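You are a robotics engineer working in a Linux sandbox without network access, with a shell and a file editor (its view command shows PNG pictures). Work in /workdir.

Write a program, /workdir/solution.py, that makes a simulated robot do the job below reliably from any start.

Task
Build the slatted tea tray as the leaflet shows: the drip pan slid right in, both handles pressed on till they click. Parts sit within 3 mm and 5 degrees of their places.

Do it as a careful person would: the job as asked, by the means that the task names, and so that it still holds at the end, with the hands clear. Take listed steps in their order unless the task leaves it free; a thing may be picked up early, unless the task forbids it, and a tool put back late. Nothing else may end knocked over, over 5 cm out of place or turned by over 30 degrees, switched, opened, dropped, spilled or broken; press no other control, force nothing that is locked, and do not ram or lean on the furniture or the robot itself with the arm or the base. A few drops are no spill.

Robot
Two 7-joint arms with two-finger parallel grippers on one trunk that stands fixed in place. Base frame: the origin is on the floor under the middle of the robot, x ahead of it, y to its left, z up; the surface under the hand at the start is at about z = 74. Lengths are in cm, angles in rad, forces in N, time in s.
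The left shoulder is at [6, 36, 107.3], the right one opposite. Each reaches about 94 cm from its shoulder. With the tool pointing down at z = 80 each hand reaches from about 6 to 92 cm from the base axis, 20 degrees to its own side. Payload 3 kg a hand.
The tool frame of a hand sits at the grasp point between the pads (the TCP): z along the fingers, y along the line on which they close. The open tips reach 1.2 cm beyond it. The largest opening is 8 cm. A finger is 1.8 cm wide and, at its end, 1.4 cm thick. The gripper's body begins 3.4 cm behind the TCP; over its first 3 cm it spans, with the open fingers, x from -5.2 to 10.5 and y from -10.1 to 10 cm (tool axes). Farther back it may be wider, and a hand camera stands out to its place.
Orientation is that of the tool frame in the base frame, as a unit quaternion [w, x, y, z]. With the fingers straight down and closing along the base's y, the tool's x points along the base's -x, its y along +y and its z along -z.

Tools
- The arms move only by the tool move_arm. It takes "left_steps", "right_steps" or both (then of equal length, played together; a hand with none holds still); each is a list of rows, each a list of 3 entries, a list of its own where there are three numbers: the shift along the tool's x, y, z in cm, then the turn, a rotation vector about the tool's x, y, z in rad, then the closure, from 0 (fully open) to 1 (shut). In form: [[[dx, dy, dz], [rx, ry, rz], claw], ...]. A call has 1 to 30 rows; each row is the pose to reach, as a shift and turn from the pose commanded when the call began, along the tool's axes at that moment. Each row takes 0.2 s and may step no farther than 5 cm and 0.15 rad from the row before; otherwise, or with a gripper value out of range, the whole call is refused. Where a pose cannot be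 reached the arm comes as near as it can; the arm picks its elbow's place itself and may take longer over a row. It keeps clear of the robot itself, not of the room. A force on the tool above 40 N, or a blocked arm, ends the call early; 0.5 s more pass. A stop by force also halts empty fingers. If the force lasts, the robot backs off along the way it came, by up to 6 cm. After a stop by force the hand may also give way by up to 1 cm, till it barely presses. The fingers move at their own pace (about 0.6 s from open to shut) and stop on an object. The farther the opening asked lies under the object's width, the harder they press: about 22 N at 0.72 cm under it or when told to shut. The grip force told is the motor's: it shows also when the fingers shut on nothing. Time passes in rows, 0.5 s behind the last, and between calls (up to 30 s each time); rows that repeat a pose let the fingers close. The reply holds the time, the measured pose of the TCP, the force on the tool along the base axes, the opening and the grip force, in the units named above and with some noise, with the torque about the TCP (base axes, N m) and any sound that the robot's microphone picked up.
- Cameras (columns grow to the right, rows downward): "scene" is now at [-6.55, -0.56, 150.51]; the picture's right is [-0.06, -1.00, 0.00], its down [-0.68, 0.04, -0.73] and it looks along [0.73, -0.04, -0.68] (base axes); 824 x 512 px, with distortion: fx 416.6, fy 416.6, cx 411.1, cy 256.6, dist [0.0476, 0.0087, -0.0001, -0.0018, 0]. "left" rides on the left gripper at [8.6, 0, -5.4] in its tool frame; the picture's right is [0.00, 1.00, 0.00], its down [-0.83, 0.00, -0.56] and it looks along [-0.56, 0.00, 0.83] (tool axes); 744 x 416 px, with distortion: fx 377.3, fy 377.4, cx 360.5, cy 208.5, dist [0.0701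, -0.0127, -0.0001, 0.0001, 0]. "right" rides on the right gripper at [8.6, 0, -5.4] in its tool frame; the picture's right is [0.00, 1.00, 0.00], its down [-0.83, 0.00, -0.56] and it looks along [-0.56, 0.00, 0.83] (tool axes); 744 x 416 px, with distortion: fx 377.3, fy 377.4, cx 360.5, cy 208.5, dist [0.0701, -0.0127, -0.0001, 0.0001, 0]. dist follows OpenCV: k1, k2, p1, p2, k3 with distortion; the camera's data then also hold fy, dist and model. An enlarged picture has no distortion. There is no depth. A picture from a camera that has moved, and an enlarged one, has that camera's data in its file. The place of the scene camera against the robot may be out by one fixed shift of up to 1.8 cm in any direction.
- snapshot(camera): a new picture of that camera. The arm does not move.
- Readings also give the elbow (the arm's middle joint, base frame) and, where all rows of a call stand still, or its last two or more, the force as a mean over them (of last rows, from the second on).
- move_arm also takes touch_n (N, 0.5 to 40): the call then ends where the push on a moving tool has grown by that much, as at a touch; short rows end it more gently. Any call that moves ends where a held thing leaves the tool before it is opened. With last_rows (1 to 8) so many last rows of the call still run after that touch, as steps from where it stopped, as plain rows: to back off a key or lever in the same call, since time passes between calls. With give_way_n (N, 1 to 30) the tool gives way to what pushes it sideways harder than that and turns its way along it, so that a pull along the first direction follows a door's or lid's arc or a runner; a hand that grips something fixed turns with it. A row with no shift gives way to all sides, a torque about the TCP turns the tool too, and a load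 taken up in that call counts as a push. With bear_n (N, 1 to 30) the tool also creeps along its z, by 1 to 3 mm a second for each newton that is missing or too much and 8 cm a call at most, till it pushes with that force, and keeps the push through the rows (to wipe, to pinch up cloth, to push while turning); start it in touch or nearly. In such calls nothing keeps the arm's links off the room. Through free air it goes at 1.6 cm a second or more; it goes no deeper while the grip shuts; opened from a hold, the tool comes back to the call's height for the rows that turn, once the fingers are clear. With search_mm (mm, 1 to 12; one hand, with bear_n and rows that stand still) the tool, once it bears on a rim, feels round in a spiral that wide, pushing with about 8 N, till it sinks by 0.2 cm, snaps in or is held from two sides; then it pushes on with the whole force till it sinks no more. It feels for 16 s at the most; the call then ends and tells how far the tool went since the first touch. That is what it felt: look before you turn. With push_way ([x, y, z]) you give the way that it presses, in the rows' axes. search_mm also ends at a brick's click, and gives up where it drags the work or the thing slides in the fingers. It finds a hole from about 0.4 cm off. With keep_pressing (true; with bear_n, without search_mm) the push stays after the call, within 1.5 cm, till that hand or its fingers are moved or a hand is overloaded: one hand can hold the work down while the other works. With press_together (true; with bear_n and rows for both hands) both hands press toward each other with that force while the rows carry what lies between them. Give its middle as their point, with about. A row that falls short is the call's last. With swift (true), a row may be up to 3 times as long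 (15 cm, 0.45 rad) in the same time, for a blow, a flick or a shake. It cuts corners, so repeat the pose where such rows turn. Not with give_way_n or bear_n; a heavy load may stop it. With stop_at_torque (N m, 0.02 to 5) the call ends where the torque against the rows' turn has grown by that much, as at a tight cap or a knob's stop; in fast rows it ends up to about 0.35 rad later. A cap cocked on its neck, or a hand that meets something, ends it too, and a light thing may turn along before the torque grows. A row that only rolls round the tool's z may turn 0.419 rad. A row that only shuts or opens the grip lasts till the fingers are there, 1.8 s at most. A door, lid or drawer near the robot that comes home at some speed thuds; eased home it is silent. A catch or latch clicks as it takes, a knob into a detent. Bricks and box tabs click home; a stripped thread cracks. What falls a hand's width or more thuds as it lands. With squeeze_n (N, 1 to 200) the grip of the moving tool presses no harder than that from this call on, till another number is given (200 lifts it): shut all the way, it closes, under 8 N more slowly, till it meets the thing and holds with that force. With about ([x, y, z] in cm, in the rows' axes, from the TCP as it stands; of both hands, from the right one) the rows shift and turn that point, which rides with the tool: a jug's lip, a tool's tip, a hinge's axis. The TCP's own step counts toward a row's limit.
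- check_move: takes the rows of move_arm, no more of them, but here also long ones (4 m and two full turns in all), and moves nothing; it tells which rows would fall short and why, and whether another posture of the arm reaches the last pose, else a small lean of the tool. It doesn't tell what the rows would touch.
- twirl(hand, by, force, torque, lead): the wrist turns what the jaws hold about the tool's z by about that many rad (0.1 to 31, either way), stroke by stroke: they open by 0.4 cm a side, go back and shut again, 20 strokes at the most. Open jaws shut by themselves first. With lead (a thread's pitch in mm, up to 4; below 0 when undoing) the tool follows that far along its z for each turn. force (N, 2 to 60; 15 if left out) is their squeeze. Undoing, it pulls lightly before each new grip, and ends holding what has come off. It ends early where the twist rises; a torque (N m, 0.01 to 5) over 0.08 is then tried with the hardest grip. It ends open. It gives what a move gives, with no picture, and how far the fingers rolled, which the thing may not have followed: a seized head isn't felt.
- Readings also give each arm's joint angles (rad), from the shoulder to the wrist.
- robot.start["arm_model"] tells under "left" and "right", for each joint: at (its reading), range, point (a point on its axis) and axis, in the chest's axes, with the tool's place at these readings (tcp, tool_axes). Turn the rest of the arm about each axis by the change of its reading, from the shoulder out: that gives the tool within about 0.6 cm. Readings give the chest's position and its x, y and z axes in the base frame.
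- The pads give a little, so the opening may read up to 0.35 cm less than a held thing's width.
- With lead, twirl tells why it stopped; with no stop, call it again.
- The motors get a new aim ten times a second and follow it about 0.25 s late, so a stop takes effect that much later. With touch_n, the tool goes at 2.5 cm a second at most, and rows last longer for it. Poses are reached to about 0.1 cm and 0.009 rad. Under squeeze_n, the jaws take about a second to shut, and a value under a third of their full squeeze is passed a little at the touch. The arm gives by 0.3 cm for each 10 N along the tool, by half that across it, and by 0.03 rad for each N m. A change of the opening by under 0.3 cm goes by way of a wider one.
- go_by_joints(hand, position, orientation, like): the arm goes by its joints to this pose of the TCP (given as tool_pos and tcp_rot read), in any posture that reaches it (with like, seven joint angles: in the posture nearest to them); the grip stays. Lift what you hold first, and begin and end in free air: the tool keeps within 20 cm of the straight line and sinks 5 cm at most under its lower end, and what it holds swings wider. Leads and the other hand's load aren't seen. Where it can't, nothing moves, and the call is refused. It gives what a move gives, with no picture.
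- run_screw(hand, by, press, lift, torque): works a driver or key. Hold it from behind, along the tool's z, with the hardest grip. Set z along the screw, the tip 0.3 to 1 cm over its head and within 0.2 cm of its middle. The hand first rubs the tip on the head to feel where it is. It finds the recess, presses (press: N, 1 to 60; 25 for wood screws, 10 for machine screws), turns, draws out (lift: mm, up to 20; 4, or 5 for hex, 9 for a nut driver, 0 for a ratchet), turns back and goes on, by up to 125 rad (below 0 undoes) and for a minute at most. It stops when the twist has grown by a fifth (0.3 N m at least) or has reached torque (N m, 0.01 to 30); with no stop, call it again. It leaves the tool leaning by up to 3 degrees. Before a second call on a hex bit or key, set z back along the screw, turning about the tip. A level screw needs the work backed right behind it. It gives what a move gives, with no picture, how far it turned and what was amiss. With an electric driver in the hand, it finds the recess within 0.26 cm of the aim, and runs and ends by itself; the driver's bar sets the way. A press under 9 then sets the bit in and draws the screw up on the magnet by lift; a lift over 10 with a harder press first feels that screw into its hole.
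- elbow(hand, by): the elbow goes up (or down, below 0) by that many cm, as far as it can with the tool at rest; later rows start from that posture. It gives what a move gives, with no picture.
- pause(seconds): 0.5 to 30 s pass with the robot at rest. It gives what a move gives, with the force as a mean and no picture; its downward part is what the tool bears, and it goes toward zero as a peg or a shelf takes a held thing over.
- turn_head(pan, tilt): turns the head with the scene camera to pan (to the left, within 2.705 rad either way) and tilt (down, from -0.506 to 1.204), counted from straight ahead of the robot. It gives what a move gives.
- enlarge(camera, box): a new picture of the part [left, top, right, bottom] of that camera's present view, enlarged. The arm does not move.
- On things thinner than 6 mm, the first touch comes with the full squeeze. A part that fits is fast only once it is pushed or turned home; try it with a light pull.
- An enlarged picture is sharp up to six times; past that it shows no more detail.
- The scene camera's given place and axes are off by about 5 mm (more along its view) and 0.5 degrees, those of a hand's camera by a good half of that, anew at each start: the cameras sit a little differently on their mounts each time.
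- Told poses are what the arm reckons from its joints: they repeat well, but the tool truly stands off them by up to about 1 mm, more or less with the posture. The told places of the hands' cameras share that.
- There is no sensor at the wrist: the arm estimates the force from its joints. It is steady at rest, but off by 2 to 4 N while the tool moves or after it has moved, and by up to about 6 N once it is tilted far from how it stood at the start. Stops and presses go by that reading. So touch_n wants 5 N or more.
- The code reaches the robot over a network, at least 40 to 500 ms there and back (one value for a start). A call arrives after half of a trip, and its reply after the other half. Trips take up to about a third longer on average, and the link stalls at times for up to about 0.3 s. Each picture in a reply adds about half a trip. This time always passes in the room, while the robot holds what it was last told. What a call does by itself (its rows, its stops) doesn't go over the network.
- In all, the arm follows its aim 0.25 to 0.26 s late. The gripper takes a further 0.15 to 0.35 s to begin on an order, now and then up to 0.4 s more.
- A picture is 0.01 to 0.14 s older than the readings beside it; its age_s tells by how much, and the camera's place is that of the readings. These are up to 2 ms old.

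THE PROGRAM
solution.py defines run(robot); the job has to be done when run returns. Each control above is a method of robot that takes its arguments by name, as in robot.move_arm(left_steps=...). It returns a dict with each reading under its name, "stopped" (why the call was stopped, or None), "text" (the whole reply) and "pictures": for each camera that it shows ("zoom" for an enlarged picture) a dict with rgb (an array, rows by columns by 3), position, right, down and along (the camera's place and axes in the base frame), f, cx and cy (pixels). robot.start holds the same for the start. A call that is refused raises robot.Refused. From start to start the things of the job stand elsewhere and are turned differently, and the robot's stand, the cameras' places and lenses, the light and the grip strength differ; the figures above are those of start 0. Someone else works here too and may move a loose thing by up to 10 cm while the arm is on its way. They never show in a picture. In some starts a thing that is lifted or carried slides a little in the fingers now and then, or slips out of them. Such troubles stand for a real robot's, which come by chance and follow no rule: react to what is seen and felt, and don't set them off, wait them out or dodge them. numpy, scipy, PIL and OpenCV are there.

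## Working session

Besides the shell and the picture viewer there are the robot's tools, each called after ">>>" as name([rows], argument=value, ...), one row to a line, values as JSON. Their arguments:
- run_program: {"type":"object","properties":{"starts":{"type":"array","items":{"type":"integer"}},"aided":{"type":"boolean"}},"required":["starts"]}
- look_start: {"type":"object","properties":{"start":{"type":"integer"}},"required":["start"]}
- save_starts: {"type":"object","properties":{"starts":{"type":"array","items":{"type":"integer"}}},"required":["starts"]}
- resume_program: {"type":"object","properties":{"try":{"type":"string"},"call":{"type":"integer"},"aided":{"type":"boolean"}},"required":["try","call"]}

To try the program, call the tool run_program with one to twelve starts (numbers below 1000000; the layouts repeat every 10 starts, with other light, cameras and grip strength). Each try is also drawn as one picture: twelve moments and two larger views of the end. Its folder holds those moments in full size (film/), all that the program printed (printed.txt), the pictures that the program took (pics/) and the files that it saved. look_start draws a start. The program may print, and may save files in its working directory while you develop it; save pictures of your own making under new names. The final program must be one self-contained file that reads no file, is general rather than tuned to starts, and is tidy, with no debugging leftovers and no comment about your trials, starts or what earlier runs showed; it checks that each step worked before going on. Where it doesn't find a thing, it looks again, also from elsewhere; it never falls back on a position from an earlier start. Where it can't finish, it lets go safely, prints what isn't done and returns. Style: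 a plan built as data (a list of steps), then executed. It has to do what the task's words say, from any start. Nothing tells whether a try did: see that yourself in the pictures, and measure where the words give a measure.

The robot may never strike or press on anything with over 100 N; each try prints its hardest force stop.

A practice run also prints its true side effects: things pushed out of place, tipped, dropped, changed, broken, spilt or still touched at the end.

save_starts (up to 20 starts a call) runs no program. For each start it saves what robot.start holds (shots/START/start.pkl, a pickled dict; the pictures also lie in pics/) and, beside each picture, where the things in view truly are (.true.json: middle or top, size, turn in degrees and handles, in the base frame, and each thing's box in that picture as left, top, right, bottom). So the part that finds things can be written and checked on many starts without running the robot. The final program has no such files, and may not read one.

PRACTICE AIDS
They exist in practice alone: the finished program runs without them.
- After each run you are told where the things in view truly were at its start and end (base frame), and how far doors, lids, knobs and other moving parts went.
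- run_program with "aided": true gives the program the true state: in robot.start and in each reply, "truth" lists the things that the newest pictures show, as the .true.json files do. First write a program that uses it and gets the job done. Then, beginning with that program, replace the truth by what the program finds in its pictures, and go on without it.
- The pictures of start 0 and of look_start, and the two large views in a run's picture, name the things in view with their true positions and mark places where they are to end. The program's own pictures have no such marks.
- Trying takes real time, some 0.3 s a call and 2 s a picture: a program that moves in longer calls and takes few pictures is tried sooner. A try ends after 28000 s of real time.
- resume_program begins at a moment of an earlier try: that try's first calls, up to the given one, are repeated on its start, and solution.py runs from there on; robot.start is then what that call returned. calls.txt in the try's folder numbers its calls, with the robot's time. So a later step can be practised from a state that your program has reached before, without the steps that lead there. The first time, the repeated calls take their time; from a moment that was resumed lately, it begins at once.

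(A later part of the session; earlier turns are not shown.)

```bash
cd /workdir && cat src/e_job.py
```

```text
# ---------------------------------------------------------------- the job

FRAME_ROOM = box(-11.3, 11.3, -8.7, 8.7, 0, 0)
FINGER_ROOM = box(-13.6, 13.6, -13.0, 11.0, 0, 0)
PAN_ROOM = box(-9.4, 9.4, -28.5, -8.0, 0, 0)
ATTEMPTS = 3


@dataclass(eq=False)
class Step:
    name: str
    kind: str
    seat: np.ndarray        # the part's place, in the frame's axes
    method: object


class Job:
    def __init__(self, robot, plan):
        self.link, self.plan, self.done = Link(robot), plan, []
        self.right, self.left = Arm(self.link, "right", Arm.ELBOW_IN), Arm(self.link, "left", Arm.ELBOW_OUT)
        self.arms = [self.right, self.left]
        self.level, self.scene_shift = 74.0, np.zeros(3)
        self.frame = self.table = self.top = self.leaflet = self.zoom = self.load = None

    @property
    def fitted(self):
        return [Part(step.kind, self.frame.pose @ step.seat) for step in self.done]

    def travel(self, arm, goal):
        for other in self.arms:
            if other is not arm:
                other.rest(self.level + TRAVEL_HEIGHT)
        arm.travel(goal, self.level + TRAVEL_HEIGHT)

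    # -- looking

    def scene(self, pan=-0.13):
        """The whole table, seen by the head camera with the arms out of the way."""
        for arm in self.arms:
            arm.rest(self.level + TRAVEL_HEIGHT)
        if self.zoom is None:
            self.link.call("turn_head", pan=pan, tilt=0.72)
            wide = View(self.link.call("snapshot", camera="scene")["pictures"]["scene"])
            spots = wide.pixels(corners(box(50, 104, -62, 38, self.level, self.level)))
            self.zoom = np.r_[spots.min(0).clip(0), np.minimum(spots.max(0), wide.size - 1)].astype(int).tolist()
        picture = self.link.call("enlarge", camera="scene", box=self.zoom)["pictures"]["zoom"]
        return Ground(View(picture, shift=self.scene_shift), self.level)

    def viewpoint(self, arm, target, twist, distance):
        """A pose from which the arm's camera looks at the target."""
        yaw = arm.bearing(target) - arm.outer * twist
        aim = rigid(*target[:3, 3], yaw=yaw) @ rigid(8.6 - 0.56 * distance, 0, 0.83 * distance - 5.4)
        return arm.within_reach(aim, 2.5)

    def get_bearings(self):
        """Find the frame, and learn from it the table's height and how the cameras sit."""
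        ground, arm = self.scene(), self.right
        fits = [either_way(ground.view, Part("frame", pose), 2.0) for pose in guess_frame(ground)]
        if not fits:
            raise Trouble("the frame is not to be seen")
        rough = frame = max(fits, key=lambda fit: fit[1].score)[0]
        views = []
        across = wrap(2 * (arm.twist(frame.pose) + 90.0)) / 2
        for twist in (0.0, -80.0, 80.0, 160.0, across):
            self.travel(arm, self.viewpoint(arm, raised(frame.pose, 3.0), twist, 30.0 if twist == 0 else 25.0))
            views.append(arm.look())
            if len(views) == 1:
                frame = either_way(views[0], frame, 3.5)[0]
        frame = slot_side([ground.view, *views], frame)
        self.level = self.touch_frame(frame)
        start = raised(frame.pose, self.level - frame.pose[Z, 3])

        def placed(v):
            return start @ rigid(v[6], v[7], yaw=v[8])

        values = adjust(views, frame.shape, lambda view, v: inv(view.told @ rigid(*v[:6])) @ placed(v),
                        [0.4] * 3 + [0.4] * 3 + [0.6, 0.6, 1.0], reaches=(12, 9, 6, 4, 3, 2, 2))
        arm.mount, frame = rigid(*values[:6]), Part("frame", placed(values))
        for view in views:
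            view.pose = view.told @ arm.mount
        if np.median([likeness(view, frame.shape, frame.pose).score for view in views]) < 0.65:
            raise Trouble("the hand camera does not show the frame where it should be")
        shifted = rigid(*(frame.pose - rough.pose)[:3, 3]) @ ground.view.told
        values = adjust([ground.view], frame.shape, lambda view, v: inv(rigid(*v) @ shifted) @ frame.pose,
                        [1.5, 1.0, 1.5], reaches=(5, 4, 3, 2, 2))
        self.scene_shift = values + (shifted - ground.view.told)[:3, 3]
        self.frame = frame

    def touch_frame(self, frame):
        """The table's height, felt with the fingertips on the nearest wall of the frame."""
        arm = self.right
        spots = [frame.pose @ rigid(x, y, WALL_TOP + TIP, yaw=yaw) for x in (-6.0, 0.0, 6.0) for y in (-7.4, 7.4)
                 for yaw in (0, 180)]
        spot = max(spots, key=lambda pose: arm.slack(pose) - 0.1 * abs(arm.twist(pose)))
        return self.tap(spot) - TIP - WALL_TOP

    def tap(self, spot, force=6.0):
        """Bring the shut fingertips down on a spot; gives the TCP's height at the touch."""
        arm = self.right
        arm.set_opening(0.0)
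        self.travel(arm, raised(spot, 1.6))
        if not arm.feel(raised(spot, -1.0), pace=0.15, touch_n=force):
            raise Trouble("the fingertips met nothing")
        height = arm.pose[Z, 3]
        arm.move(raised(spot, 3.0))
        return height

    def locate_frame(self, view, within, extra=()):
        blockers = [*extra, *(part.solid() for part in self.fitted)]
        frame, like = fit_lying(view, self.frame, within, blockers, turn=3.0 * within)
        if like.edges < 0.55:
            raise Trouble("the frame is not where it was")
        self.frame = frame

    def survey(self):
        """See afresh where the frame and the loose parts lie."""
        ground = self.scene()
        try:
            self.locate_frame(ground.view, 1.5)
        except Trouble:
            poses = guess_frame(ground)
            if not poses:
                raise
            self.frame = Part("frame", poses[0] @ rigid(yaw=180 * (turn_between(poses[0], self.frame.pose) > 90)))
            self.locate_frame(ground.view, 2.0)
        wanted = collections.Counter(step.kind for step in self.plan if step not in self.done)
        loose = find_loose(ground, wanted, [self.frame, *self.fitted])
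        if self.top is None:
            self.top, self.leaflet = ground.top_and_leaflet([self.frame, *loose])
        self.table = Table(ground, self.top, self.leaflet, self.frame, self.fitted, loose)

    # -- picking up and putting down

    def pick(self, arm, part, grip):
        """Take the part after a last look at it."""
        arm.set_opening(grip.opening)
        self.travel(arm, arm.within_reach(raised(part.pose @ grip.taking, 7.5)))
        others = [other.solid() for other in [self.frame, *self.fitted] if part.kind != "frame"]
        seen, like = fit_lying(arm.look(), part, 1.0, others, turn=5.0)
        if like.edges + like.outline < 1.2:
            raise Trouble(f"the {part.kind} is no longer where it was")
        goal = seen.pose @ grip.taking
        arm.move(raised(goal, 2.6))
        arm.move(goal, pace=0.6, touch_n=10.0)
        arm.shut_on(grip.width)
        self.load = Move(part, seen.pose, arm, grip)

    def convey(self, arm, part, grip, goal):
        """Carry the held part to the goal, no higher than it takes to pass over what lies on the way."""
        start, end = arm.aim, goal @ grip.held
        rise, end = (end - start)[Z, 3], raised(end, (start - end)[Z, 3])
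        points = np.r_[hand_points(2.0), carry(inv(grip.held), underside(
            part.shape.bounds + [[-0.5, -0.5, 0], [0.5, 0.5, 0]], 0.9))]
        points = points[~self.table.ground.under(self.table.leaflet, carry(start, points))]
        middle = inv(grip.held) @ rigid(*part.shape.bounds.mean(0))
        for bow, pivot in itertools.product((0.0, 4.0, 8.0, 12.0), (middle, np.eye(4))):
            way = np.array([start, *arm.line(start, end, 2.0, pivot, bow)])
            lifts = ndimage.maximum_filter1d(1.2 - self.table.clearance(carry(way, points), part), 3)
            if lifts.max() < 16.0 and arm.clears_door(way).all():
                rows = np.arange(len(way))
                lifts = (lifts - 2.0 * np.abs(rows[:, None] - rows)).max(1)
                way = [raised(pose, lift) for pose, lift in zip(way, lifts)]
                way = arm.line(start, way[0], 1.2) + way[1:] + arm.line(way[-1], raised(end, rise), 1.2)
                return arm.arrive(way[-1], arm.play(way))
        raise Trouble(f"the {part.kind} cannot pass between the leaflet and the door")

    def put_down(self, move):
        arm, goal = move.arm, move.goal @ move.grip.held
        self.convey(arm, move.part, move.grip, raised(move.goal, 1.0))
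        arm.feel(goal, pace=0.3, touch_n=10.0)
        arm.open(move.grip.opening)

    def shift(self, move):
        print(f"moving the {move.part.kind} with the {move.arm.side} hand")
        self.pick(move.arm, move.part, move.grip)
        self.put_down(move)
        if move.part.kind == "frame":
            self.frame = Part("frame", move.goal)
        self.survey()

    def let_go(self):
        """Put back what is held, and lift the hands clear."""
        for arm in self.arms:
            if arm.held_width:
                self.put_down(self.load)
            if not arm.resting:
                arm.open(min(arm.width + 0.8, WIDEST))
                arm.feel(raised(arm.aim, 4.0), pace=1.0)

    def rake(self, part):
        """Draw a bar that is out of every grip's reach nearer, with a fingertip behind it."""
        arm = max(self.arms, key=lambda arm: arm.slack(part.pose))
        end = part.shape.bounds[1, X] - 1.9
        spot = max((part.pose @ rigid(x=x) for x in (-end, end)), key=arm.slack)
        hook = rigid(*spot[:3, 3], yaw=arm.bearing(spot) + 180) @ rigid(-1.7, 0, 1.5, pitch=38) @ rigid(z=TIP)
        hook = arm.within_reach(hook, 0.3)
        arm.set_opening(0.0)
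        self.travel(arm, raised(hook, 3.0))
        arm.feel(hook, pace=0.3, touch_n=6.0)
        arm.feel(rigid(*(-6.0 * arm.outward(hook))) @ arm.pose, pace=0.6, touch_n=12.0)
        self.survey()

    def set_aside(self, parts, keep_free=None):
        """Take whichever of the parts is easiest to move to free ground."""
        move = min((self.table.free_place(part, self.arms, keep_free) for part in parts), key=lambda move: move.cost)
        far = [part for part in parts if part.kind != "pan" and max(arm.slack(part.pose) for arm in self.arms) < 0]
        if move.grip:
            self.shift(move)
        elif far:
            self.rake(far[0])
        else:
            raise Trouble(f"the {parts[0].kind} cannot be moved from where it lies")

    def fetch(self, kind):
        """A part of this kind that lies handy for the right hand, and the grips for it."""
        for _ in range(5):
            parts = [part for part in self.table.loose if part.kind == kind]
            if not parts:
                raise Trouble(f"no {kind} is to be seen")
            for part in sorted(parts, key=lambda part: apart(part.pose, self.frame.pose)):
                grips = self.table.usable(self.right, part, FITTING_GRIPS[kind])
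                if grips:
                    return part, grips
            self.set_aside(parts)
        raise Trouble(f"no {kind} could be brought within reach")

    def stand_frame(self, room, costs_at):
        """Bring the frame to where the next work on it can be done, and clear its room."""
        for _ in range(8):
            grips = BACK_WALL + (PINCHES if self.done else FRONT_WALL)
            move, blockers = self.table.frame_site(self.arms, grips, room, costs_at)
            if blockers:
                outlines = (hull(carry(move.goal, corners(block))) for block in room)
                self.set_aside(blockers, np.any([self.table.ground.cells(o) for o in outlines], axis=0))
            elif move.grip:
                self.shift(move)
            else:
                return
        raise Trouble("the frame could not be brought to its place")

    def sliding_costs(self, poses, strict):
        arm, slack = self.right, 2.5 if strict else 1.2
        pans = [part for part in self.table.loose if part.kind == "pan"]
        grips = [grip for pan in pans for grip in self.table.usable(arm, pan, PANEL_GRIPS)] or PANEL_GRIPS
        fine = np.any([arm.manages(poses @ PAN_START @ grip.held, slack) & arm.manages(poses @ PAN_SEAT @ grip.held, slack)
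                       for grip in grips], axis=0)
        fine &= self.table.ground.under(self.top, (poses @ PAN_START @ rigid(y=3.0))[:, :3, 3])
        return np.where(fine, by_the_door(poses @ PAN_START), np.inf)

    def laying_costs(self, poses, strict):
        seats = np.array([poses @ step.seat @ rigid(z=2.0) for step in self.plan if step.kind != "pan"])
        slack = self.right.slack(seats).min(0)
        between_hands = 0.15 * np.maximum(poses[:, Y, 3] + 21.0, 0.0)
        costs = by_the_door(seats).max(0) + between_hands + 0.15 * np.maximum(5.0 - slack, 0.0)
        return np.where(slack > (2.5 if strict else 1.2), costs, np.inf)

    # -- fitting

    def bring(self, step, above):
        """Fetch the step's part and hold it at the pose above (in its seat's axes).

        Gives its seat, turned the way that the part is held, and the hand's pose in the part's axes.
        """
        arm = self.right
        part, grips = self.fetch(step.kind)
        ways = [(grip, step.seat @ rigid(yaw=yaw)) for grip in grips
                for yaw in (0, 180) if yaw == 0 or part.kind != "pan"]
        ways = [(grip, seat) for grip, seat in ways if arm.manages(self.frame.pose @ seat @ above @ grip.held)]
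        if not ways:
            raise Trouble(f"the {part.kind} cannot be turned the way that it has to go in")
        grip, seat = min(ways, key=lambda way: way[0].cost + 0.003 * (
            abs(arm.twist(part.pose @ way[0].held) - 30) + 2 * abs(arm.twist(self.frame.pose @ way[1] @ way[0].held) - 20)))
        self.pick(arm, part, grip)
        self.table.loose.remove(part)
        if part.kind != "pan" and grip.held[X, X] < 0:
            seat, held = seat @ rigid(yaw=180), rigid(yaw=180) @ grip.held
        else:
            held = grip.held
        goal = self.frame.pose @ seat @ above
        self.convey(arm, part, grip, goal @ held @ inv(grip.held))
        if part.kind == "pan":
            return self.frame.pose @ seat, held
        view = arm.look()
        pose, merit = fit_held(view, part.shape, arm.pose @ inv(held))
        print("moving: held", numbers(held @ inv(arm.pose) @ pose), merit)
        if merit < 0.5:
            raise Trouble(f"the {part.kind} is not in the fingers as it should be")
        self.locate_frame(view, 0.8, [(pose, part.shape.boxes)])
        return self.frame.pose @ seat, inv(pose) @ arm.pose

    def slide_in(self, step):
        arm = self.right
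        self.fetch("pan")
        self.stand_frame([FRAME_ROOM, PAN_ROOM], self.sliding_costs)
        self.view_slot(1.0)
        seat, held = self.bring(step, rigid(y=-16.0, z=1.5))

        def at(y, z):
            return seat @ rigid(y=y, z=z) @ held

        arm.move(at(-15.2, -0.1), at(-13.2, 0.4), at(-12.0, 0.15), pace=0.3, touch_n=12.0)
        arm.move(at(-3.6, 0.1), pace=0.6, touch_n=12.0)
        arm.open(2.6)
        self.pinch_home()

    def view_slot(self, within):
        arm = self.right
        self.travel(arm, self.viewpoint(arm, self.frame.pose @ rigid(y=-4.0, z=3.0), 0.0, 24.0))
        self.locate_frame(arm.look(), within)

    def pinch_home(self):
        """Squeeze the pan's front against the frame's wall, which takes it right in."""
        arm = self.right
        self.view_slot(2.0)
        pinch = max((self.frame.pose @ grip.held for grip in PINCHES),
                    key=lambda pose: min(arm.slack(pose), 4.0) - 0.02 * abs(arm.twist(pose)))
        wide = rigid(*(-1.9 * self.frame.pose[:3, Y])) @ pinch
        arm.set_opening(WIDEST)
        self.travel(arm, raised(wide, 4.5))
        arm.move(wide, pinch, pace=0.6, touch_n=12.0)
        arm.shut_on(2.4)
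        arm.open(4.2)

    def lower_in(self, step):
        """A bearer goes in by one corner first, which finds the pocket's end and side for it."""
        arm = self.right
        self.stand_frame([FRAME_ROOM, FINGER_ROOM], self.laying_costs)
        seat, held = self.bring(step, rigid(x=-4.0, z=7.0))
        rim, side = WALL_TOP - POCKET_FLOOR, np.sign(arm.outward(seat) @ seat[:3, Y])

        def at(x, y, z, roll, pitch):
            corner = tilted((-9.69, -0.65 * side, 0), roll=roll * side, pitch=pitch)
            return seat @ rigid(x, y * side, rim + z) @ corner @ held

        arm.move(at(0.2, 0.25, 4.4, 0, 0), at(0.2, 0.25, 1.6, 15, -2.5), at(0.2, 0.25, 0.5, 15, -2.5), pace=1.0)
        arm.move(at(0.2, 0.25, -0.22, 15, -2.5), at(-0.16, 0.25, -0.22, 15, -2.5), at(-0.16, 0.25, -0.24, 15, 0),
                 at(-0.16, -0.15, -0.26, 15, 0), at(-0.16, -0.22, -0.35, 0, 0), pace=0.15)
        arm.feel(at(-0.14, -0.2, -rim - 0.1, 0, 0), pace=0.3, touch_n=8.0)
        arm.open(2.2)

    def lay_in(self, step):
        """A slat is let go between the walls and jogged by the loose fingers till it drops into its notches."""
        arm = self.right
        self.stand_frame([FRAME_ROOM, FINGER_ROOM], self.laying_costs)
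        seat, held = self.bring(step, rigid(x=-1.0, z=5.5))

        def at(x, y, z, pitch=0.0):
            return seat @ rigid(x, y, SLAT_HEIGHT + z) @ tilted((-6.7, 0, 0), pitch=pitch) @ held

        arm.move(at(0.25, 0, 2.0, -3.5), at(0.25, 0, 0.5, -3.5), pace=1.0)
        arm.move(at(0.25, 0, -0.4, -3.5), at(-0.12, 0, -0.4, -3.5), at(-0.12, 0, -0.55), pace=0.15)
        arm.open(1.65)
        arm.move(*(at(-0.12, y, -0.5) for y in (0.4, -0.4, 0.5, -0.5, 0.0)), pace=0.25)

    def press_on(self, step):
        arm = self.right
        self.stand_frame([FRAME_ROOM, FINGER_ROOM], self.laying_costs)
        seat, held = self.bring(step, rigid(x=-1.0, z=4.5))
        arm.move(raised(seat, 2.5) @ held, raised(seat, 1.4) @ held, pace=0.6)
        arm.play([arm.aim], bear_n=20.0, search_mm=4.0)
        arm.open(2.6)

    def offset(self, view, step):
        """How far a view shows the step's part from its seat, and how well it shows it."""
        seat, shape = self.frame.pose @ step.seat, SHAPES[step.kind]
        others = [part.solid() for part in [self.frame, *self.fitted] if not np.allclose(part.pose, seat)]
        pose = refine(view, shape, seat, {X: 0.2, Y: 0.1, Z: 0.2, PITCH: 1.0, YAW: 0.7}, others)
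        return numbers(inv(seat) @ pose), likeness(view, shape, pose, others)

    def inspect(self, step):
        """Check in a picture, taken from the side, that the part sits in its seat."""
        arm, seat = self.right, self.frame.pose @ step.seat
        side = np.sign((self.frame.pose - seat)[:3, 3] @ seat[:3, Y]) * (-1 if step.kind == "pan" else 1)
        spot = seat @ rigid(y=7.0 * side, z=1.0)
        arm.move(raised(arm.aim, 4.0))
        arm.set_opening(WIDEST)
        arm.move(self.viewpoint(arm, spot, arm.twist(arm.aim), 22.0))
        view = arm.look()
        self.locate_frame(view, 1.0, [(seat, SHAPES[step.kind].boxes)])
        off, like = self.offset(view, step)
        print(step.name, off.round(2), round(float(like.edges), 2))
        if like.edges < 0.65 or np.abs(off[:ROLL]).max() > 0.25 or np.abs(off[ROLL:]).max() > 2.5:
            raise Trouble("it does not sit in its place")

    def carry_out(self, step):
        for attempt in range(ATTEMPTS):
            try:
                if attempt:
                    self.let_go()
                if self.frame is None:
                    self.get_bearings()
                if attempt or self.table is None:
                    self.survey()
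                step.method(self, step)
                self.inspect(step)
                self.done.append(step)
                self.table = Table(self.table.ground, self.top, self.leaflet, self.frame, self.fitted, self.table.loose)
                return True
            except Trouble as trouble:
                print(f"{step.name}: {trouble}")
        return False


SLAT_LEVEL = POCKET_FLOOR + NOTCH_FLOOR
PLAN = [
    Step("drip pan", "pan", PAN_SEAT, Job.slide_in),
    Step("back bearer", "bearer", rigid(y=BEARER_Y, z=POCKET_FLOOR), Job.lower_in),
    Step("front bearer", "bearer", rigid(y=-BEARER_Y, z=POCKET_FLOOR), Job.lower_in),
    *(Step(f"{kind} in notch {k + 1}", kind, rigid(x=NOTCH_X[k], z=SLAT_LEVEL, yaw=90), Job.lay_in)
      for kind, notches in (("dark slat", (0, 2, 4)), ("pale slat", (1, 3, 5))) for k in notches),
    Step("left handle", "handle", rigid(x=-DOWEL_X, z=WALL_TOP, yaw=90), Job.press_on),
    Step("right handle", "handle", rigid(x=DOWEL_X, z=WALL_TOP, yaw=90), Job.press_on),
]


def run(robot):
    job = Job(robot, PLAN)
    for step in PLAN:
        if not job.carry_out(step):
            break
    for arm in job.arms:
        arm.rest(job.level + TRAVEL_HEIGHT)
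```

```bash
cd /workdir && cat dev/tail.py dev/build.sh dev/ov.py dev/lg.sh dev/t_plan.py dev/sub.py; ls runs; ls; nproc; free -g
```

```text
# ======== dev recorder (not part of the final program)
import pickle as _pk, time as _tm, traceback as _tb
_LOG=open('log.txt','w'); _REC=[]; _N=[0]
np.set_printoptions(precision=2,suppress=True,linewidth=250)
_print=print
_T0=_tm.time()
def _say(*a): _LOG.write(' '.join(str(b) for b in a)+'\n'); _LOG.flush()
def print(*a): _say('##',_N[0],*a); _REC.append(('print',_N[0],[str(b) for b in a]))
class _Rob:
    def __init__(s,r): s.r=r; s.start=r.start; s.Refused=r.Refused
    def __getattr__(s,name):
        def f(**k):
            _N[0]+=1
            try: rep=getattr(s.r,name)(**k)
            except s.Refused as e: _say(_N[0],name,'REFUSED',e); raise
            _REC.append(('call',_N[0],name,k,{a:({c:{x:y for x,y in p.items() if x!='rgb'} for c,p in b.items()} if a=='pictures' else b) for a,b in rep.items()}))
            h='left' if 'left_steps' in k or k.get('hand')=='left' else 'right'
            if name in('snapshot','enlarge'): _say(_N[0],name,k['camera'])
            else:
                T=rigid(*rep[h+'_tool_pos']);T[:3,:3]=Rotation.from_quat(np.roll(rep[h+'_tcp_rot'],-1)).as_matrix()
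                extra=[l for l in rep['text'].split('\n') if l and not l.startswith(('left_','right_','time_s','chest','head','truth','right joints allow','left joints allow'))]
                _say(_N[0],h[0],name[:4],len(k.get(h+'_steps',[])),{a:b for a,b in k.items() if not a.endswith('steps') and a not in('hand','position','orientation','like')} or '',numbers(T@TOOL),'w',rep[h+'_gripper_width'],'F',rep[h+'_force'],'t',rep['time_s'],rep['stopped'] or '',*[e[:200] for e in extra if e!=rep['stopped']])
            return rep
        return f
_View=View.__init__
def _vi(s,*a,**k): _View(s,*a,**k); s.n=_N[0]
View.__init__=_vi
_lk=likeness
def likeness(view,shape,pose,blockers=()):
    r=_lk(view,shape,pose,blockers); kind=[k for k,v in SHAPES.items() if v is shape][0]
    _REC.append(('fit',view.n,kind,pose.copy(),view.pose.copy(),list(blockers),list(view.fingers),view.white,(r.edges,r.outline,r.ends,r.count)))
    if view.fingers and not _Q[0]: _say('   fit',view.n,kind,numbers(pose),np.array([r.edges,r.outline,r.ends]),r.count)
    return r
_Q=[0]; _fh=fit_held
def fit_held(v,sh,p):
    _Q[0]=1; r=_fh(v,sh,p); _Q[0]=0; likeness(v,sh,r[0]); return r
_gb=Job.get_bearings
def _gb2(s): _gb(s); _say('   bearings level %.2f'%s.level,'mount',numbers(s.right.mount),'shift',s.scene_shift,'frame',numbers(s.frame.pose))
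Job.get_bearings=_gb2
_sv=Job.survey
def _sv2(s):
    _sv(s); _say('   survey real %d cpu %d frame'%(_tm.time()-_T0,_tm.process_time()),numbers(s.frame.pose)[[0,1,5]],*[p.kind[:6]+str(numbers(p.pose)[[0,1,5]].round().astype(int).tolist()).replace(' ','') for p in s.table.loose])
    _REC.append(('state',_N[0],dict(level=s.level,shift=s.scene_shift,mount=s.right.mount,frame=s.frame.pose,done=len(s.done),whites=[a.white for a in s.arms])))
Job.survey=_sv2
_run=run
def run(robot):
    try: _run(_Rob(robot))
    except BaseException as e:
        _say(_tb.format_exc()); _print('EXC',repr(e)[:300],'at call',_N[0])
    finally:
        _pk.dump(_REC,open('rec.pkl','wb'))
        for r in _REC:
            if r[0]=='print' and not str(r[2][0]).startswith('moving'): _print(r[1],*r[2])
#!/bin/bash
cd /workdir; cat src/*.py > solution.py; [ "$1" = final ] || cat dev/tail.py $1 >> solution.py; python3 -m py_compile solution.py && wc -l solution.py
# usage: ov.py RUN n[,n..] [scale] [cols] : pictures of calls n with the fits drawn (n+ 'r' raw, 'c' colour maps)
import sys,glob,json,pickle; sys.path.insert(0,'dev')
from show import sheet
for f in sorted(glob.glob('/workdir/src/*.py')): exec(open(f).read())
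np.set_printoptions(precision=2,suppress=True,linewidth=200)
def rec(run): return pickle.load(open(f'/workdir/runs/{run}/rec.pkl','rb'))
def picture(run,R,n):
    c=[r for r in R if r[0]=='call' and r[1]==n][0]; (cam,p),=c[4]['pictures'].items()
    calls=[r[1] for r in R if r[0]=='call' and r[4].get('pictures')]; fs=[f for f in sorted(glob.glob(f'/workdir/runs/{run}/pics/*.png'),key=lambda f:int(f.split('/')[-1].split('_')[0])) if '/000_' not in f]
    f=fs[len(fs)-len(calls)+calls.index(n)]
    return dict(p,rgb=cv2.imread(f)[:,:,::-1].copy())
def view(run,R,n):
    fits=[r for r in R if r[0]=='fit' and r[1]==n]; p=picture(run,R,n)
    v=View(p,white=fits[0][7] if fits else None,fingers=fits[0][6] if fits else ())
    if fits: v.pose=fits[-1][4]
    return v,p,fits
if __name__=='__main__':
    run=sys.argv[1];R=rec(run);ims=[]
    for t in sys.argv[2].split(','):
        v,p,fits=view(run,R,int(t.rstrip('rc')));im=p['rgb'][:,:,::-1].copy()
        if t[-1]=='c': im=(np.dstack([v.wood[k] for k in('dark','frame','pale')])*255).astype(np.uint8)
        im=cv2.resize(im,None,fx=2,fy=2,interpolation=cv2.INTER_CUBIC)
        last={}
        for f in fits: last[f[2] if v.fingers else len(last)]=f
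        for f in (last.values() if t[-1]!='r' else ()):
            if not v.fingers and sum(f[8][:3])<2.1: continue
            for u,w in Edges(v,SHAPES[f[2]],inv(v.pose)@f[3],f[5]).pixels: cv2.circle(im,(int(2*u+1),int(2*w+1)),1,(255,255,0) if f[2]=='frame' else (0,255,0),-1)
        cv2.putText(im,t,(5,40),0,1.4,(0,255,255),3);ims.append(im)
    sheet(ims,int(sys.argv[4]) if len(sys.argv)>4 else 2,'/workdir/pics/a.png',float(sys.argv[3]) if len(sys.argv)>3 else .5)
#!/bin/bash
# lg.sh RUN from to : compact log
awk -v a=${2:-0} -v b=${3:-99999} '{if($1 ~ /^[0-9]+$/) n=$1} n>=a && n<=b' /workdir/runs/$1/log.txt | grep -v '^  File\|^    \|snapshot\|enlarge\|go_b' | sed 's/  */ /g; s/the commanded pose now lies.*//; s/the force on the tool changed by as much as was asked/TOUCH/' | cut -c1-${4:-170}
import sys,time; sys.path.insert(0,'dev')
from t_survey import true_parts,load,sheet
import glob,pickle
for f in sorted(glob.glob('src/*.py')): exec(open(f).read())
np.set_printoptions(precision=1,suppress=True,linewidth=200)
class R: Refused=KeyError
class Dry(Job):
    def survey(s): s.table=Table(s.g,s.top,s.leaflet,s.frame,s.fitted,s.loose)
    def shift(s,m):
        n=lambda p:numbers(p)[[0,1,5]].round().astype(int).tolist()
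        gg=numbers(m.grip.taking)
        s.out.append(f'{m.arm.side[0].upper()}:{m.part.kind[:6]}{n(m.part.pose)}>{n(m.goal)}'+(f'g{gg[[0,1,3,4]].round().astype(int).tolist()}' if m.grip.cost else '')+f'c{m.cost:.1f}')
        s.check(m.arm,m.part,m.grip,m.goal)
        if m.part is s.table.frame: s.frame=Part('frame',m.goal)
        else: m.part.pose=m.goal
        s.survey()
    def check(s,arm,part,grip,goal):
        class A(Arm):
            pose=aim=part.pose@grip.held
            def move(a,*g,**k): a.pose=g[-1]
            def play(a,p,**k): a.pose=p[-1]
            def line(a,*r):
                a.r=r; return Arm.line(a,*r)
        a=A(s.link,arm.side,None); s.convey(a,part,grip,goal)
        pass
    def rake(s,p):
        s.out.append('RAKE'); p.pose=rigid(-4,1,0)@p.pose@rigid(yaw=20); s.survey()
for k in map(int,sys.argv[1:] or range(10)):
    L={t:p for t,p,_ in load(f'004_start{k}')};tr=true_parts(L['truth']);r=R();r.start=pickle.load(open(f'shots/{k}/start.pkl','rb'))
    j=Dry(r,PLAN);v=View(L['table']);j.g=g=Ground(v,74.);j.out=[]
    f=max([either_way(v,Part('frame',p),2.) for p in guess_frame(g)],key=lambda f:f[1].score)[0];v.pose=rigid(*(tr[0].pose-f.pose)[:3,3])@v.told
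    j.top,j.leaflet=g.top_and_leaflet(tr);j.frame=tr[0];j.loose=tr[1:];j.survey();t=time.time()
    try:
      for st in PLAN:
        if st.kind=='pan': j.fetch('pan');j.stand_frame([FRAME_ROOM,PAN_ROOM],j.sliding_costs)
        else: j.stand_frame([FRAME_ROOM,FINGER_ROOM],j.laying_costs)
        p,gs=j.fetch(st.kind);j.out.append(st.kind[0].upper()+('r' if gs[0].cost else ''));j.loose.remove(p);j.done.append(st);j.survey()
    except Trouble as e: j.out.append('TROUBLE '+str(e))
    print(k,round(time.time()-t),'leaf',g.x[j.leaflet].min(),*[s.replace(' ','') for s in j.out])
if len(sys.argv)>1:
    t=j.table;print(numbers(j.frame.pose),[(p.kind,numbers(p.pose)[[0,1,5]]) for p in j.loose if p.kind in('pan','handle','bearer')])
    for g in FRONT_WALL+BACK_WALL: h=j.frame.pose@g.taking;print(j.right.slack(h),j.right.twist(h),t.clearance(carry(h,hand_points(g.opening)),j.frame))
    print(np.isfinite(j.sliding_costs(t.places(1.5,10.),True)).sum())
def sub(f,a,b,n=1):
    f='/workdir/'+f; s=open(f).read(); assert s.count(a)>=1,(f,a); assert n==0 or s.count(a)==n,(f,a,s.count(a)); open(f,'w').write(s.replace(a,b))
def between(f,a,b,new):
    f='/workdir/'+f; s=open(f).read(); i=s.index(a); j=s.index(b,i+1); open(f,'w').write(s[:i]+new+s[j:])
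002_start0
003_start0
004_start0
004_start1
004_start2
004_start3
004_start4
004_start5
004_start6
004_start7
004_start8
004_start9
005_start4
006_start4
007_start0
007_start1
008_start0
008_start1
008_start4
008_start6
009_start0
009_start1
009_start4
010_start1
010_start4
010_start6
011_start11
011_start16
012_start20
012_start22
012_start23
012_start25
012_start27
012_start28
__pycache__
dev
pics
runs
shots
solution.py
src
start0
2
               total        used        free      shared  buff/cache   available
Mem:               3           0           3           0           0           3
Swap:              0           0           0
```

View /workdir/start0/pics/000_scene.png

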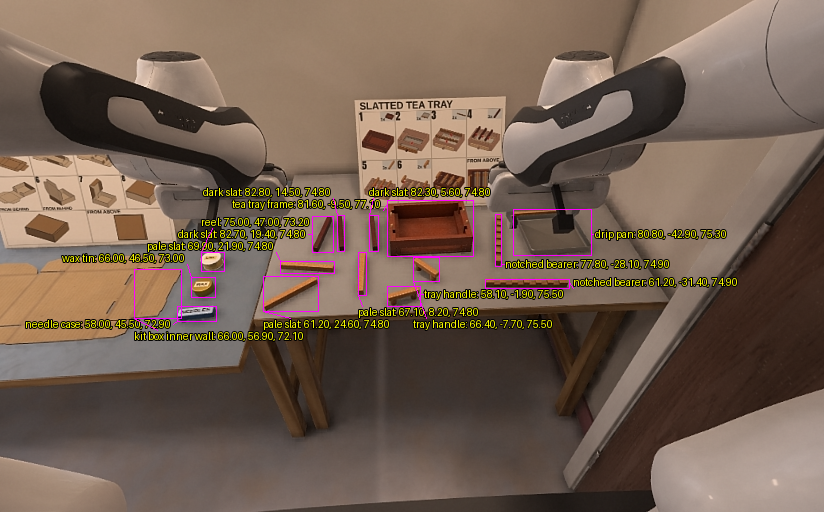

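```bash
cd /workdir && for s in 22 25 27 23; do echo == $s; grep -v '^[0-9]' runs/012_start$s/log.txt | grep -v '^   fit' | cut -c1-260 | head -40; done; grep -n "pop" runs/012_start*/log.txt | cut -c1-300
```

```text
== 22
   bearings level 74.17 mount [-0.06  0.17  0.13  0.13  0.23  0.16] shift [-0.13 -0.25 -0.71] frame [  80.89   -9.06   74.17    0.      0.   -111.03]
   survey real 69 cpu 6 frame [  80.89   -9.06 -111.15] pan[81,-31,-171] pale s[66,30,105] pale s[64,16,171] bearer[61,-19,88] dark s[85,10,4] pale s[67,8,168] bearer[65,-38,93] dark s[92,23,68] dark s[83,14,0] handle[63,0,0] handle[63,-5,12]
## 23 moving the pan with the right hand
   survey real 108 cpu 10 frame [  80.9    -9.05 -111.17] pan[79,-33,180] pale s[66,30,105] bearer[61,-19,88] pale s[64,16,171] dark s[85,10,4] bearer[65,-38,93] dark s[92,23,68] pale s[67,8,168] dark s[83,14,0] handle[63,0,0] handle[63,-5,12]
## 35 moving the frame with the right hand
   survey real 161 cpu 14 frame [80.68 -8.56 -0.08] pan[79,-33,180] bearer[61,-19,88] pale s[64,16,171] pale s[66,30,105] dark s[85,10,4] dark s[92,23,68] pale s[67,8,168] bearer[65,-38,93] dark s[83,14,0] handle[63,0,0] handle[63,-5,11]
## 70 drip pan [-0.07 -0.06 -0.02  0.   -0.52 -0.14] 0.9
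## 70 moving the frame with the right hand
   survey real 297 cpu 21 frame [ 79.06 -27.98 -79.72] pale s[66,30,105] pale s[64,16,171] dark s[92,23,68] dark s[85,10,4] bearer[61,-19,88] bearer[65,-38,93] pale s[67,8,168] dark s[83,14,0] handle[63,0,0] handle[63,-5,12]
## 87 back bearer: the bearer cannot pass between the leaflet and the door
   survey real 343 cpu 24 frame [ 79.06 -27.98 -79.75] bearer[61,-19,88] pale s[66,30,105] pale s[64,16,171] dark s[92,23,68] bearer[65,-38,93] pale s[67,8,168] dark s[85,10,4] dark s[83,14,0] handle[63,0,0] handle[63,-5,12]
## 101 back bearer: the bearer cannot pass between the leaflet and the door
   survey real 389 cpu 27 frame [ 79.06 -27.97 -79.74] pale s[66,30,105] bearer[61,-19,88] dark s[92,23,68] pale s[64,16,171] dark s[85,10,4] pale s[67,8,168] bearer[65,-38,93] dark s[83,14,0] handle[63,0,0] handle[63,-5,12]
## 115 back bearer: the bearer cannot pass between the leaflet and the door
== 25
   bearings level 74.10 mount [ 0.12 -0.07  0.56 -0.02 -0.15  0.28] shift [-0.2  -1.94 -1.32] frame [  80.28  -16.18   74.1     0.      0.   -176.69]
   survey real 63 cpu 6 frame [  80.28  -16.18 -176.25] pan[83,-38,-162] pale s[75,26,172] dark s[93,22,160] pale s[64,10,111] pale s[70,5,93] dark s[81,14,156] bearer[60,-32,95] dark s[85,-1,29] bearer[77,-30,3] handle[61,1,3] handle[60,-12,120]
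## 22 moving the pan with the right hand
   survey real 101 cpu 10 frame [  80.28  -16.18 -176.23] pale s[75,26,172] pan[80,-39,-179] dark s[93,22,160] pale s[70,5,93] pale s[64,10,111] dark s[81,14,156] bearer[60,-32,95] dark s[85,-1,28] bearer[77,-30,3] handle[61,1,3] handle[60,-12,120]
## 34 moving the bearer with the right hand
   survey real 154 cpu 14 frame [  80.28  -16.18 -176.24] pan[80,-39,-179] pale s[75,26,172] pale s[70,5,93] dark s[93,22,160] dark s[81,14,156] bearer[60,-32,95] dark s[85,-1,29] pale s[64,10,111] bearer[58,19,90] handle[61,1,3] handle[60,-12,120]
## 47 moving the frame with the right hand
   survey real 209 cpu 19 frame [ 77.55 -14.57  -9.82] pan[80,-39,-179] pale s[75,26,172] dark s[93,22,160] dark s[81,14,156] pale s[70,5,93] bearer[60,-32,95] pale s[64,10,111] bearer[58,19,90] dark s[84,-1,29] handle[61,1,3] handle[60,-12,120]
## 65 drip pan: the pan is no longer where it was
   survey real 240 cpu 23 frame [ 77.55 -14.57  -9.81] pan[82,-48,-179] pale s[75,26,172] dark s[93,22,160] pale s[70,5,93] dark s[81,14,156] bearer[60,-32,95] bearer[58,19,90] pale s[64,10,111] dark s[84,-1,28] handle[61,1,3] handle[60,-12,120]
## 70 drip pan: the pan cannot be moved from where it lies
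   survey real 247 cpu 26 frame [ 77.55 -14.57  -9.82] pan[82,-48,-179] pale s[75,26,172] dark s[93,22,160] pale s[70,5,93] dark s[81,14,156] bearer[60,-32,95] pale s[64,10,111] bearer[58,18,90] dark s[84,-1,29] handle[61,1,3] handle[60,-12,120]
## 71 drip pan: the pan cannot be moved from where it lies
== 27
   bearings level 74.14 mount [-0.03  0.22 -0.71  0.17 -0.15  0.32] shift [-0.67 -1.24 -0.48] frame [ 81.78 -19.03  74.14   0.     0.   -93.18]
   survey real 69 cpu 6 frame [ 81.77 -19.02 -93.21] pale s[69,6,1] pale s[71,15,67] bearer[60,-40,108] pan[77,-45,-97] bearer[67,-29,83] dark s[86,-3,174] dark s[80,13,70] pale s[63,0,169] dark s[86,3,172] handle[61,-12,175] handle[69,-8,70]
## 22 moving the bearer with the right hand
   survey real 110 cpu 10 frame [ 81.78 -19.02 -93.22] pale s[71,15,67] pale s[69,6,1] pan[77,-45,-97] bearer[60,-40,108] bearer[61,-27,106] dark s[86,-3,174] dark s[80,13,70] pale s[63,0,169] dark s[86,3,172] handle[61,-12,175] handle[69,-8,69]
## 34 moving the frame with the right hand
   survey real 161 cpu 15 frame [ 80.6  -17.53  -9.59] pale s[69,6,1] pale s[71,15,67] pan[77,-45,-97] bearer[60,-40,108] bearer[61,-27,106] dark s[86,-3,174] pale s[63,0,169] dark s[80,13,70] dark s[86,3,172] handle[61,-12,176] handle[69,-8,70]
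## 67 drip pan [-0.06 -0.05 -0.02  0.   -0.51 -0.12] 0.89
## 67 moving the frame with the right hand
   survey real 283 cpu 21 frame [ 77.39 -26.36 -69.75] pale s[69,6,1] pale s[71,15,67] bearer[60,-40,108] bearer[61,-27,106] dark s[86,-3,174] dark s[80,13,70] pale s[63,0,169] dark s[86,3,172] handle[61,-12,176] handle[69,-8,69]
## 84 back bearer: the bearer cannot pass between the leaflet and the door
   survey real 325 cpu 24 frame [ 77.39 -26.36 -69.76] pale s[69,6,1] pale s[71,15,67] bearer[60,-40,108] bearer[61,-27,106] dark s[86,-3,174] dark s[80,13,70] pale s[63,0,169] dark s[86,3,172] handle[61,-12,175] handle[69,-8,70]
## 98 back bearer: the bearer cannot pass between the leaflet and the door
   survey real 373 cpu 27 frame [ 77.39 -26.36 -69.75] pale s[69,6,1] pale s[71,15,67] bearer[60,-40,108] bearer[61,-27,106] dark s[86,-3,174] dark s[80,13,70] pale s[63,0,169] dark s[86,3,172] handle[61,-12,176] handle[69,-8,70]
## 112 back bearer: the bearer cannot pass between the leaflet and the door
== 23
   bearings level 74.12 mount [-0.1   0.13  0.58 -0.13 -0.33 -0.13] shift [-0.2   0.64 -0.68] frame [ 81.01 -13.83  74.12   0.     0.   -80.52]
   survey real 68 cpu 6 frame [ 81.8  -17.98 -81.08] pale s[64,18,143] pale s[60,2,43] pan[76,-40,-93] bearer[61,-24,116] dark s[83,9,157] dark s[80,21,116] bearer[69,-24,90] dark s[84,1,175] pale s[64,10,174] handle[65,-6,176] handle[60,-12,6]
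## 22 moving the bearer with the right hand
   survey real 110 cpu 11 frame [ 81.8  -17.97 -81.08] pale s[64,18,143] pale s[60,2,43] pan[76,-40,-93] bearer[61,-24,116] dark s[83,9,157] bearer[58,-41,90] dark s[80,21,116] dark s[84,1,175] pale s[64,10,174] handle[65,-6,176] handle[60,-12,6]
## 34 moving the frame with the right hand
   survey real 156 cpu 16 frame [ 79.03 -17.37 -10.06] pale s[64,18,143] pale s[60,2,43] pan[76,-40,-93] bearer[61,-24,116] dark s[83,9,157] bearer[58,-41,90] dark s[80,21,116] dark s[84,1,175] pale s[64,10,174] handle[65,-6,177] handle[60,-12,6]
## 67 drip pan [-0.07 -0.04 -0.03  0.   -0.31 -0.09] 0.95
## 67 moving the frame with the right hand
   survey real 277 cpu 22 frame [ 76.03 -24.85 110.07] pale s[64,18,143] pale s[60,2,43] bearer[61,-24,116] dark s[83,9,157] bearer[58,-41,90] dark s[80,21,116] dark s[84,1,175] pale s[64,10,174] handle[65,-6,176] handle[60,-12,6]
## 86 moving: held [ 0.08 -0.07  0.06 -0.64  0.31  0.17] 0.86182654
## 93 back bearer [-0.05  0.01 -0.04  0.   -0.06 -0.11] 0.92
## 98 front bearer: the bearer cannot pass between the leaflet and the door
   survey real 372 cpu 26 frame [ 75.64 -25.07 110.21] pale s[64,18,143] pale s[60,2,43] dark s[83,9,157] dark s[80,21,116] bearer[58,-41,90] dark s[84,1,175] pale s[64,10,174] handle[65,-6,176] handle[60,-12,6]
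## 114 moving: held [ 0.02 -0.05  0.02  0.25 -0.47 -0.01] 0.90617824
## 121 front bearer [ 0.    0.02 -0.07 -0.   -0.32  0.11] 0.95
## 121 moving the dark slat with the left hand
   survey real 485 cpu 31 frame [ 75.96 -25.17 110.05] pale s[64,18,143] pale s[60,2,43] dark s[83,9,157] dark s[73,-3,120] dark s[84,1,175] pale s[64,10,174] handle[65,-6,177] handle[60,-12,6]
## 143 moving: held [-0.11 -0.04 -0.05  0.02 -0.97  0.11] 1.0
## 150 dark slat in notch 1 [ 0.02  0.07 -0.01  0.   -0.05 -0.25] 0.86
## 150 moving the dark slat with the left hand
   survey real 576 cpu 34 frame [ 75.96 -25.17 110.05] pale s[64,18,143] pale s[60,2,43] dark s[73,-2,150] dark s[84,1,175] pale s[64,10,174] handle[65,-6,176] handle[60,-12,6]
## 172 moving: held [ 0.1   0.08 -0.03  0.2  -0.8   0.1 ] 0.9620809
## 179 dark slat in notch 3 [ 0.    0.05 -0.05  0.    0.03  0.16] 0.92
## 179 moving the dark slat with the left hand
   survey real 677 cpu 37 frame [ 75.91 -25.19 109.97] pale s[64,18,143] pale s[60,2,43] dark s[74,1,0] pale s[64,10,174] handle[65,-6,176] handle[60,-12,6]
## 203 moving: held [ 0.08  0.02 -0.18  0.06 -0.85 -0.05] 0.99587256
## 210 dark slat in notch 5 [-0.02 -0.02 -0.09 -0.    0.23  0.56] 0.82
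## 217 moving: held [ 0.1   0.01 -0.01 -0.48 -1.13 -0.15] 0.9986159
## 224 pale slat in notch 2 [ 0.07  0.04  0.05 -0.   -0.33  0.51] 0.94
## 231 moving: held [ 0.1  -0.01  0.01 -0.46 -1.22  0.04] 0.99953115
## 238 pale slat in notch 4 [ 0.03 -0.01 -0.    0.    0.06  0.14] 0.96
## 245 moving: held [ 0.18  0.05  0.12 -0.34 -1.1  -0.14] 0.9903982
## 252 pale slat in notch 6 [ 0.04  0.02  0.03 -0.   -0.12 -0.01] 0.93
## 259 moving: held [-0.03  0.07  0.06  0.01 -0.42 -0.17] 0.86133206
## 265 left handle [ 0.07 -0.02  0.06  0.   -0.07  0.17] 0.91
## 272 moving: held [ 0.02  0.01  0.13 -0.01 -1.03  0.35] 0.84514254
## 278 right handle [-0.18  0.03 -0.2   0.    0.62  0.53] 0.9
runs/012_start23/log.txt:378:275 r move 1  [ 72.37 -16.16  82.34   0.1    0.56  20.73] w 2.6 F [1.1, 1.3, 0.3] t 611.5  heard: pop
```

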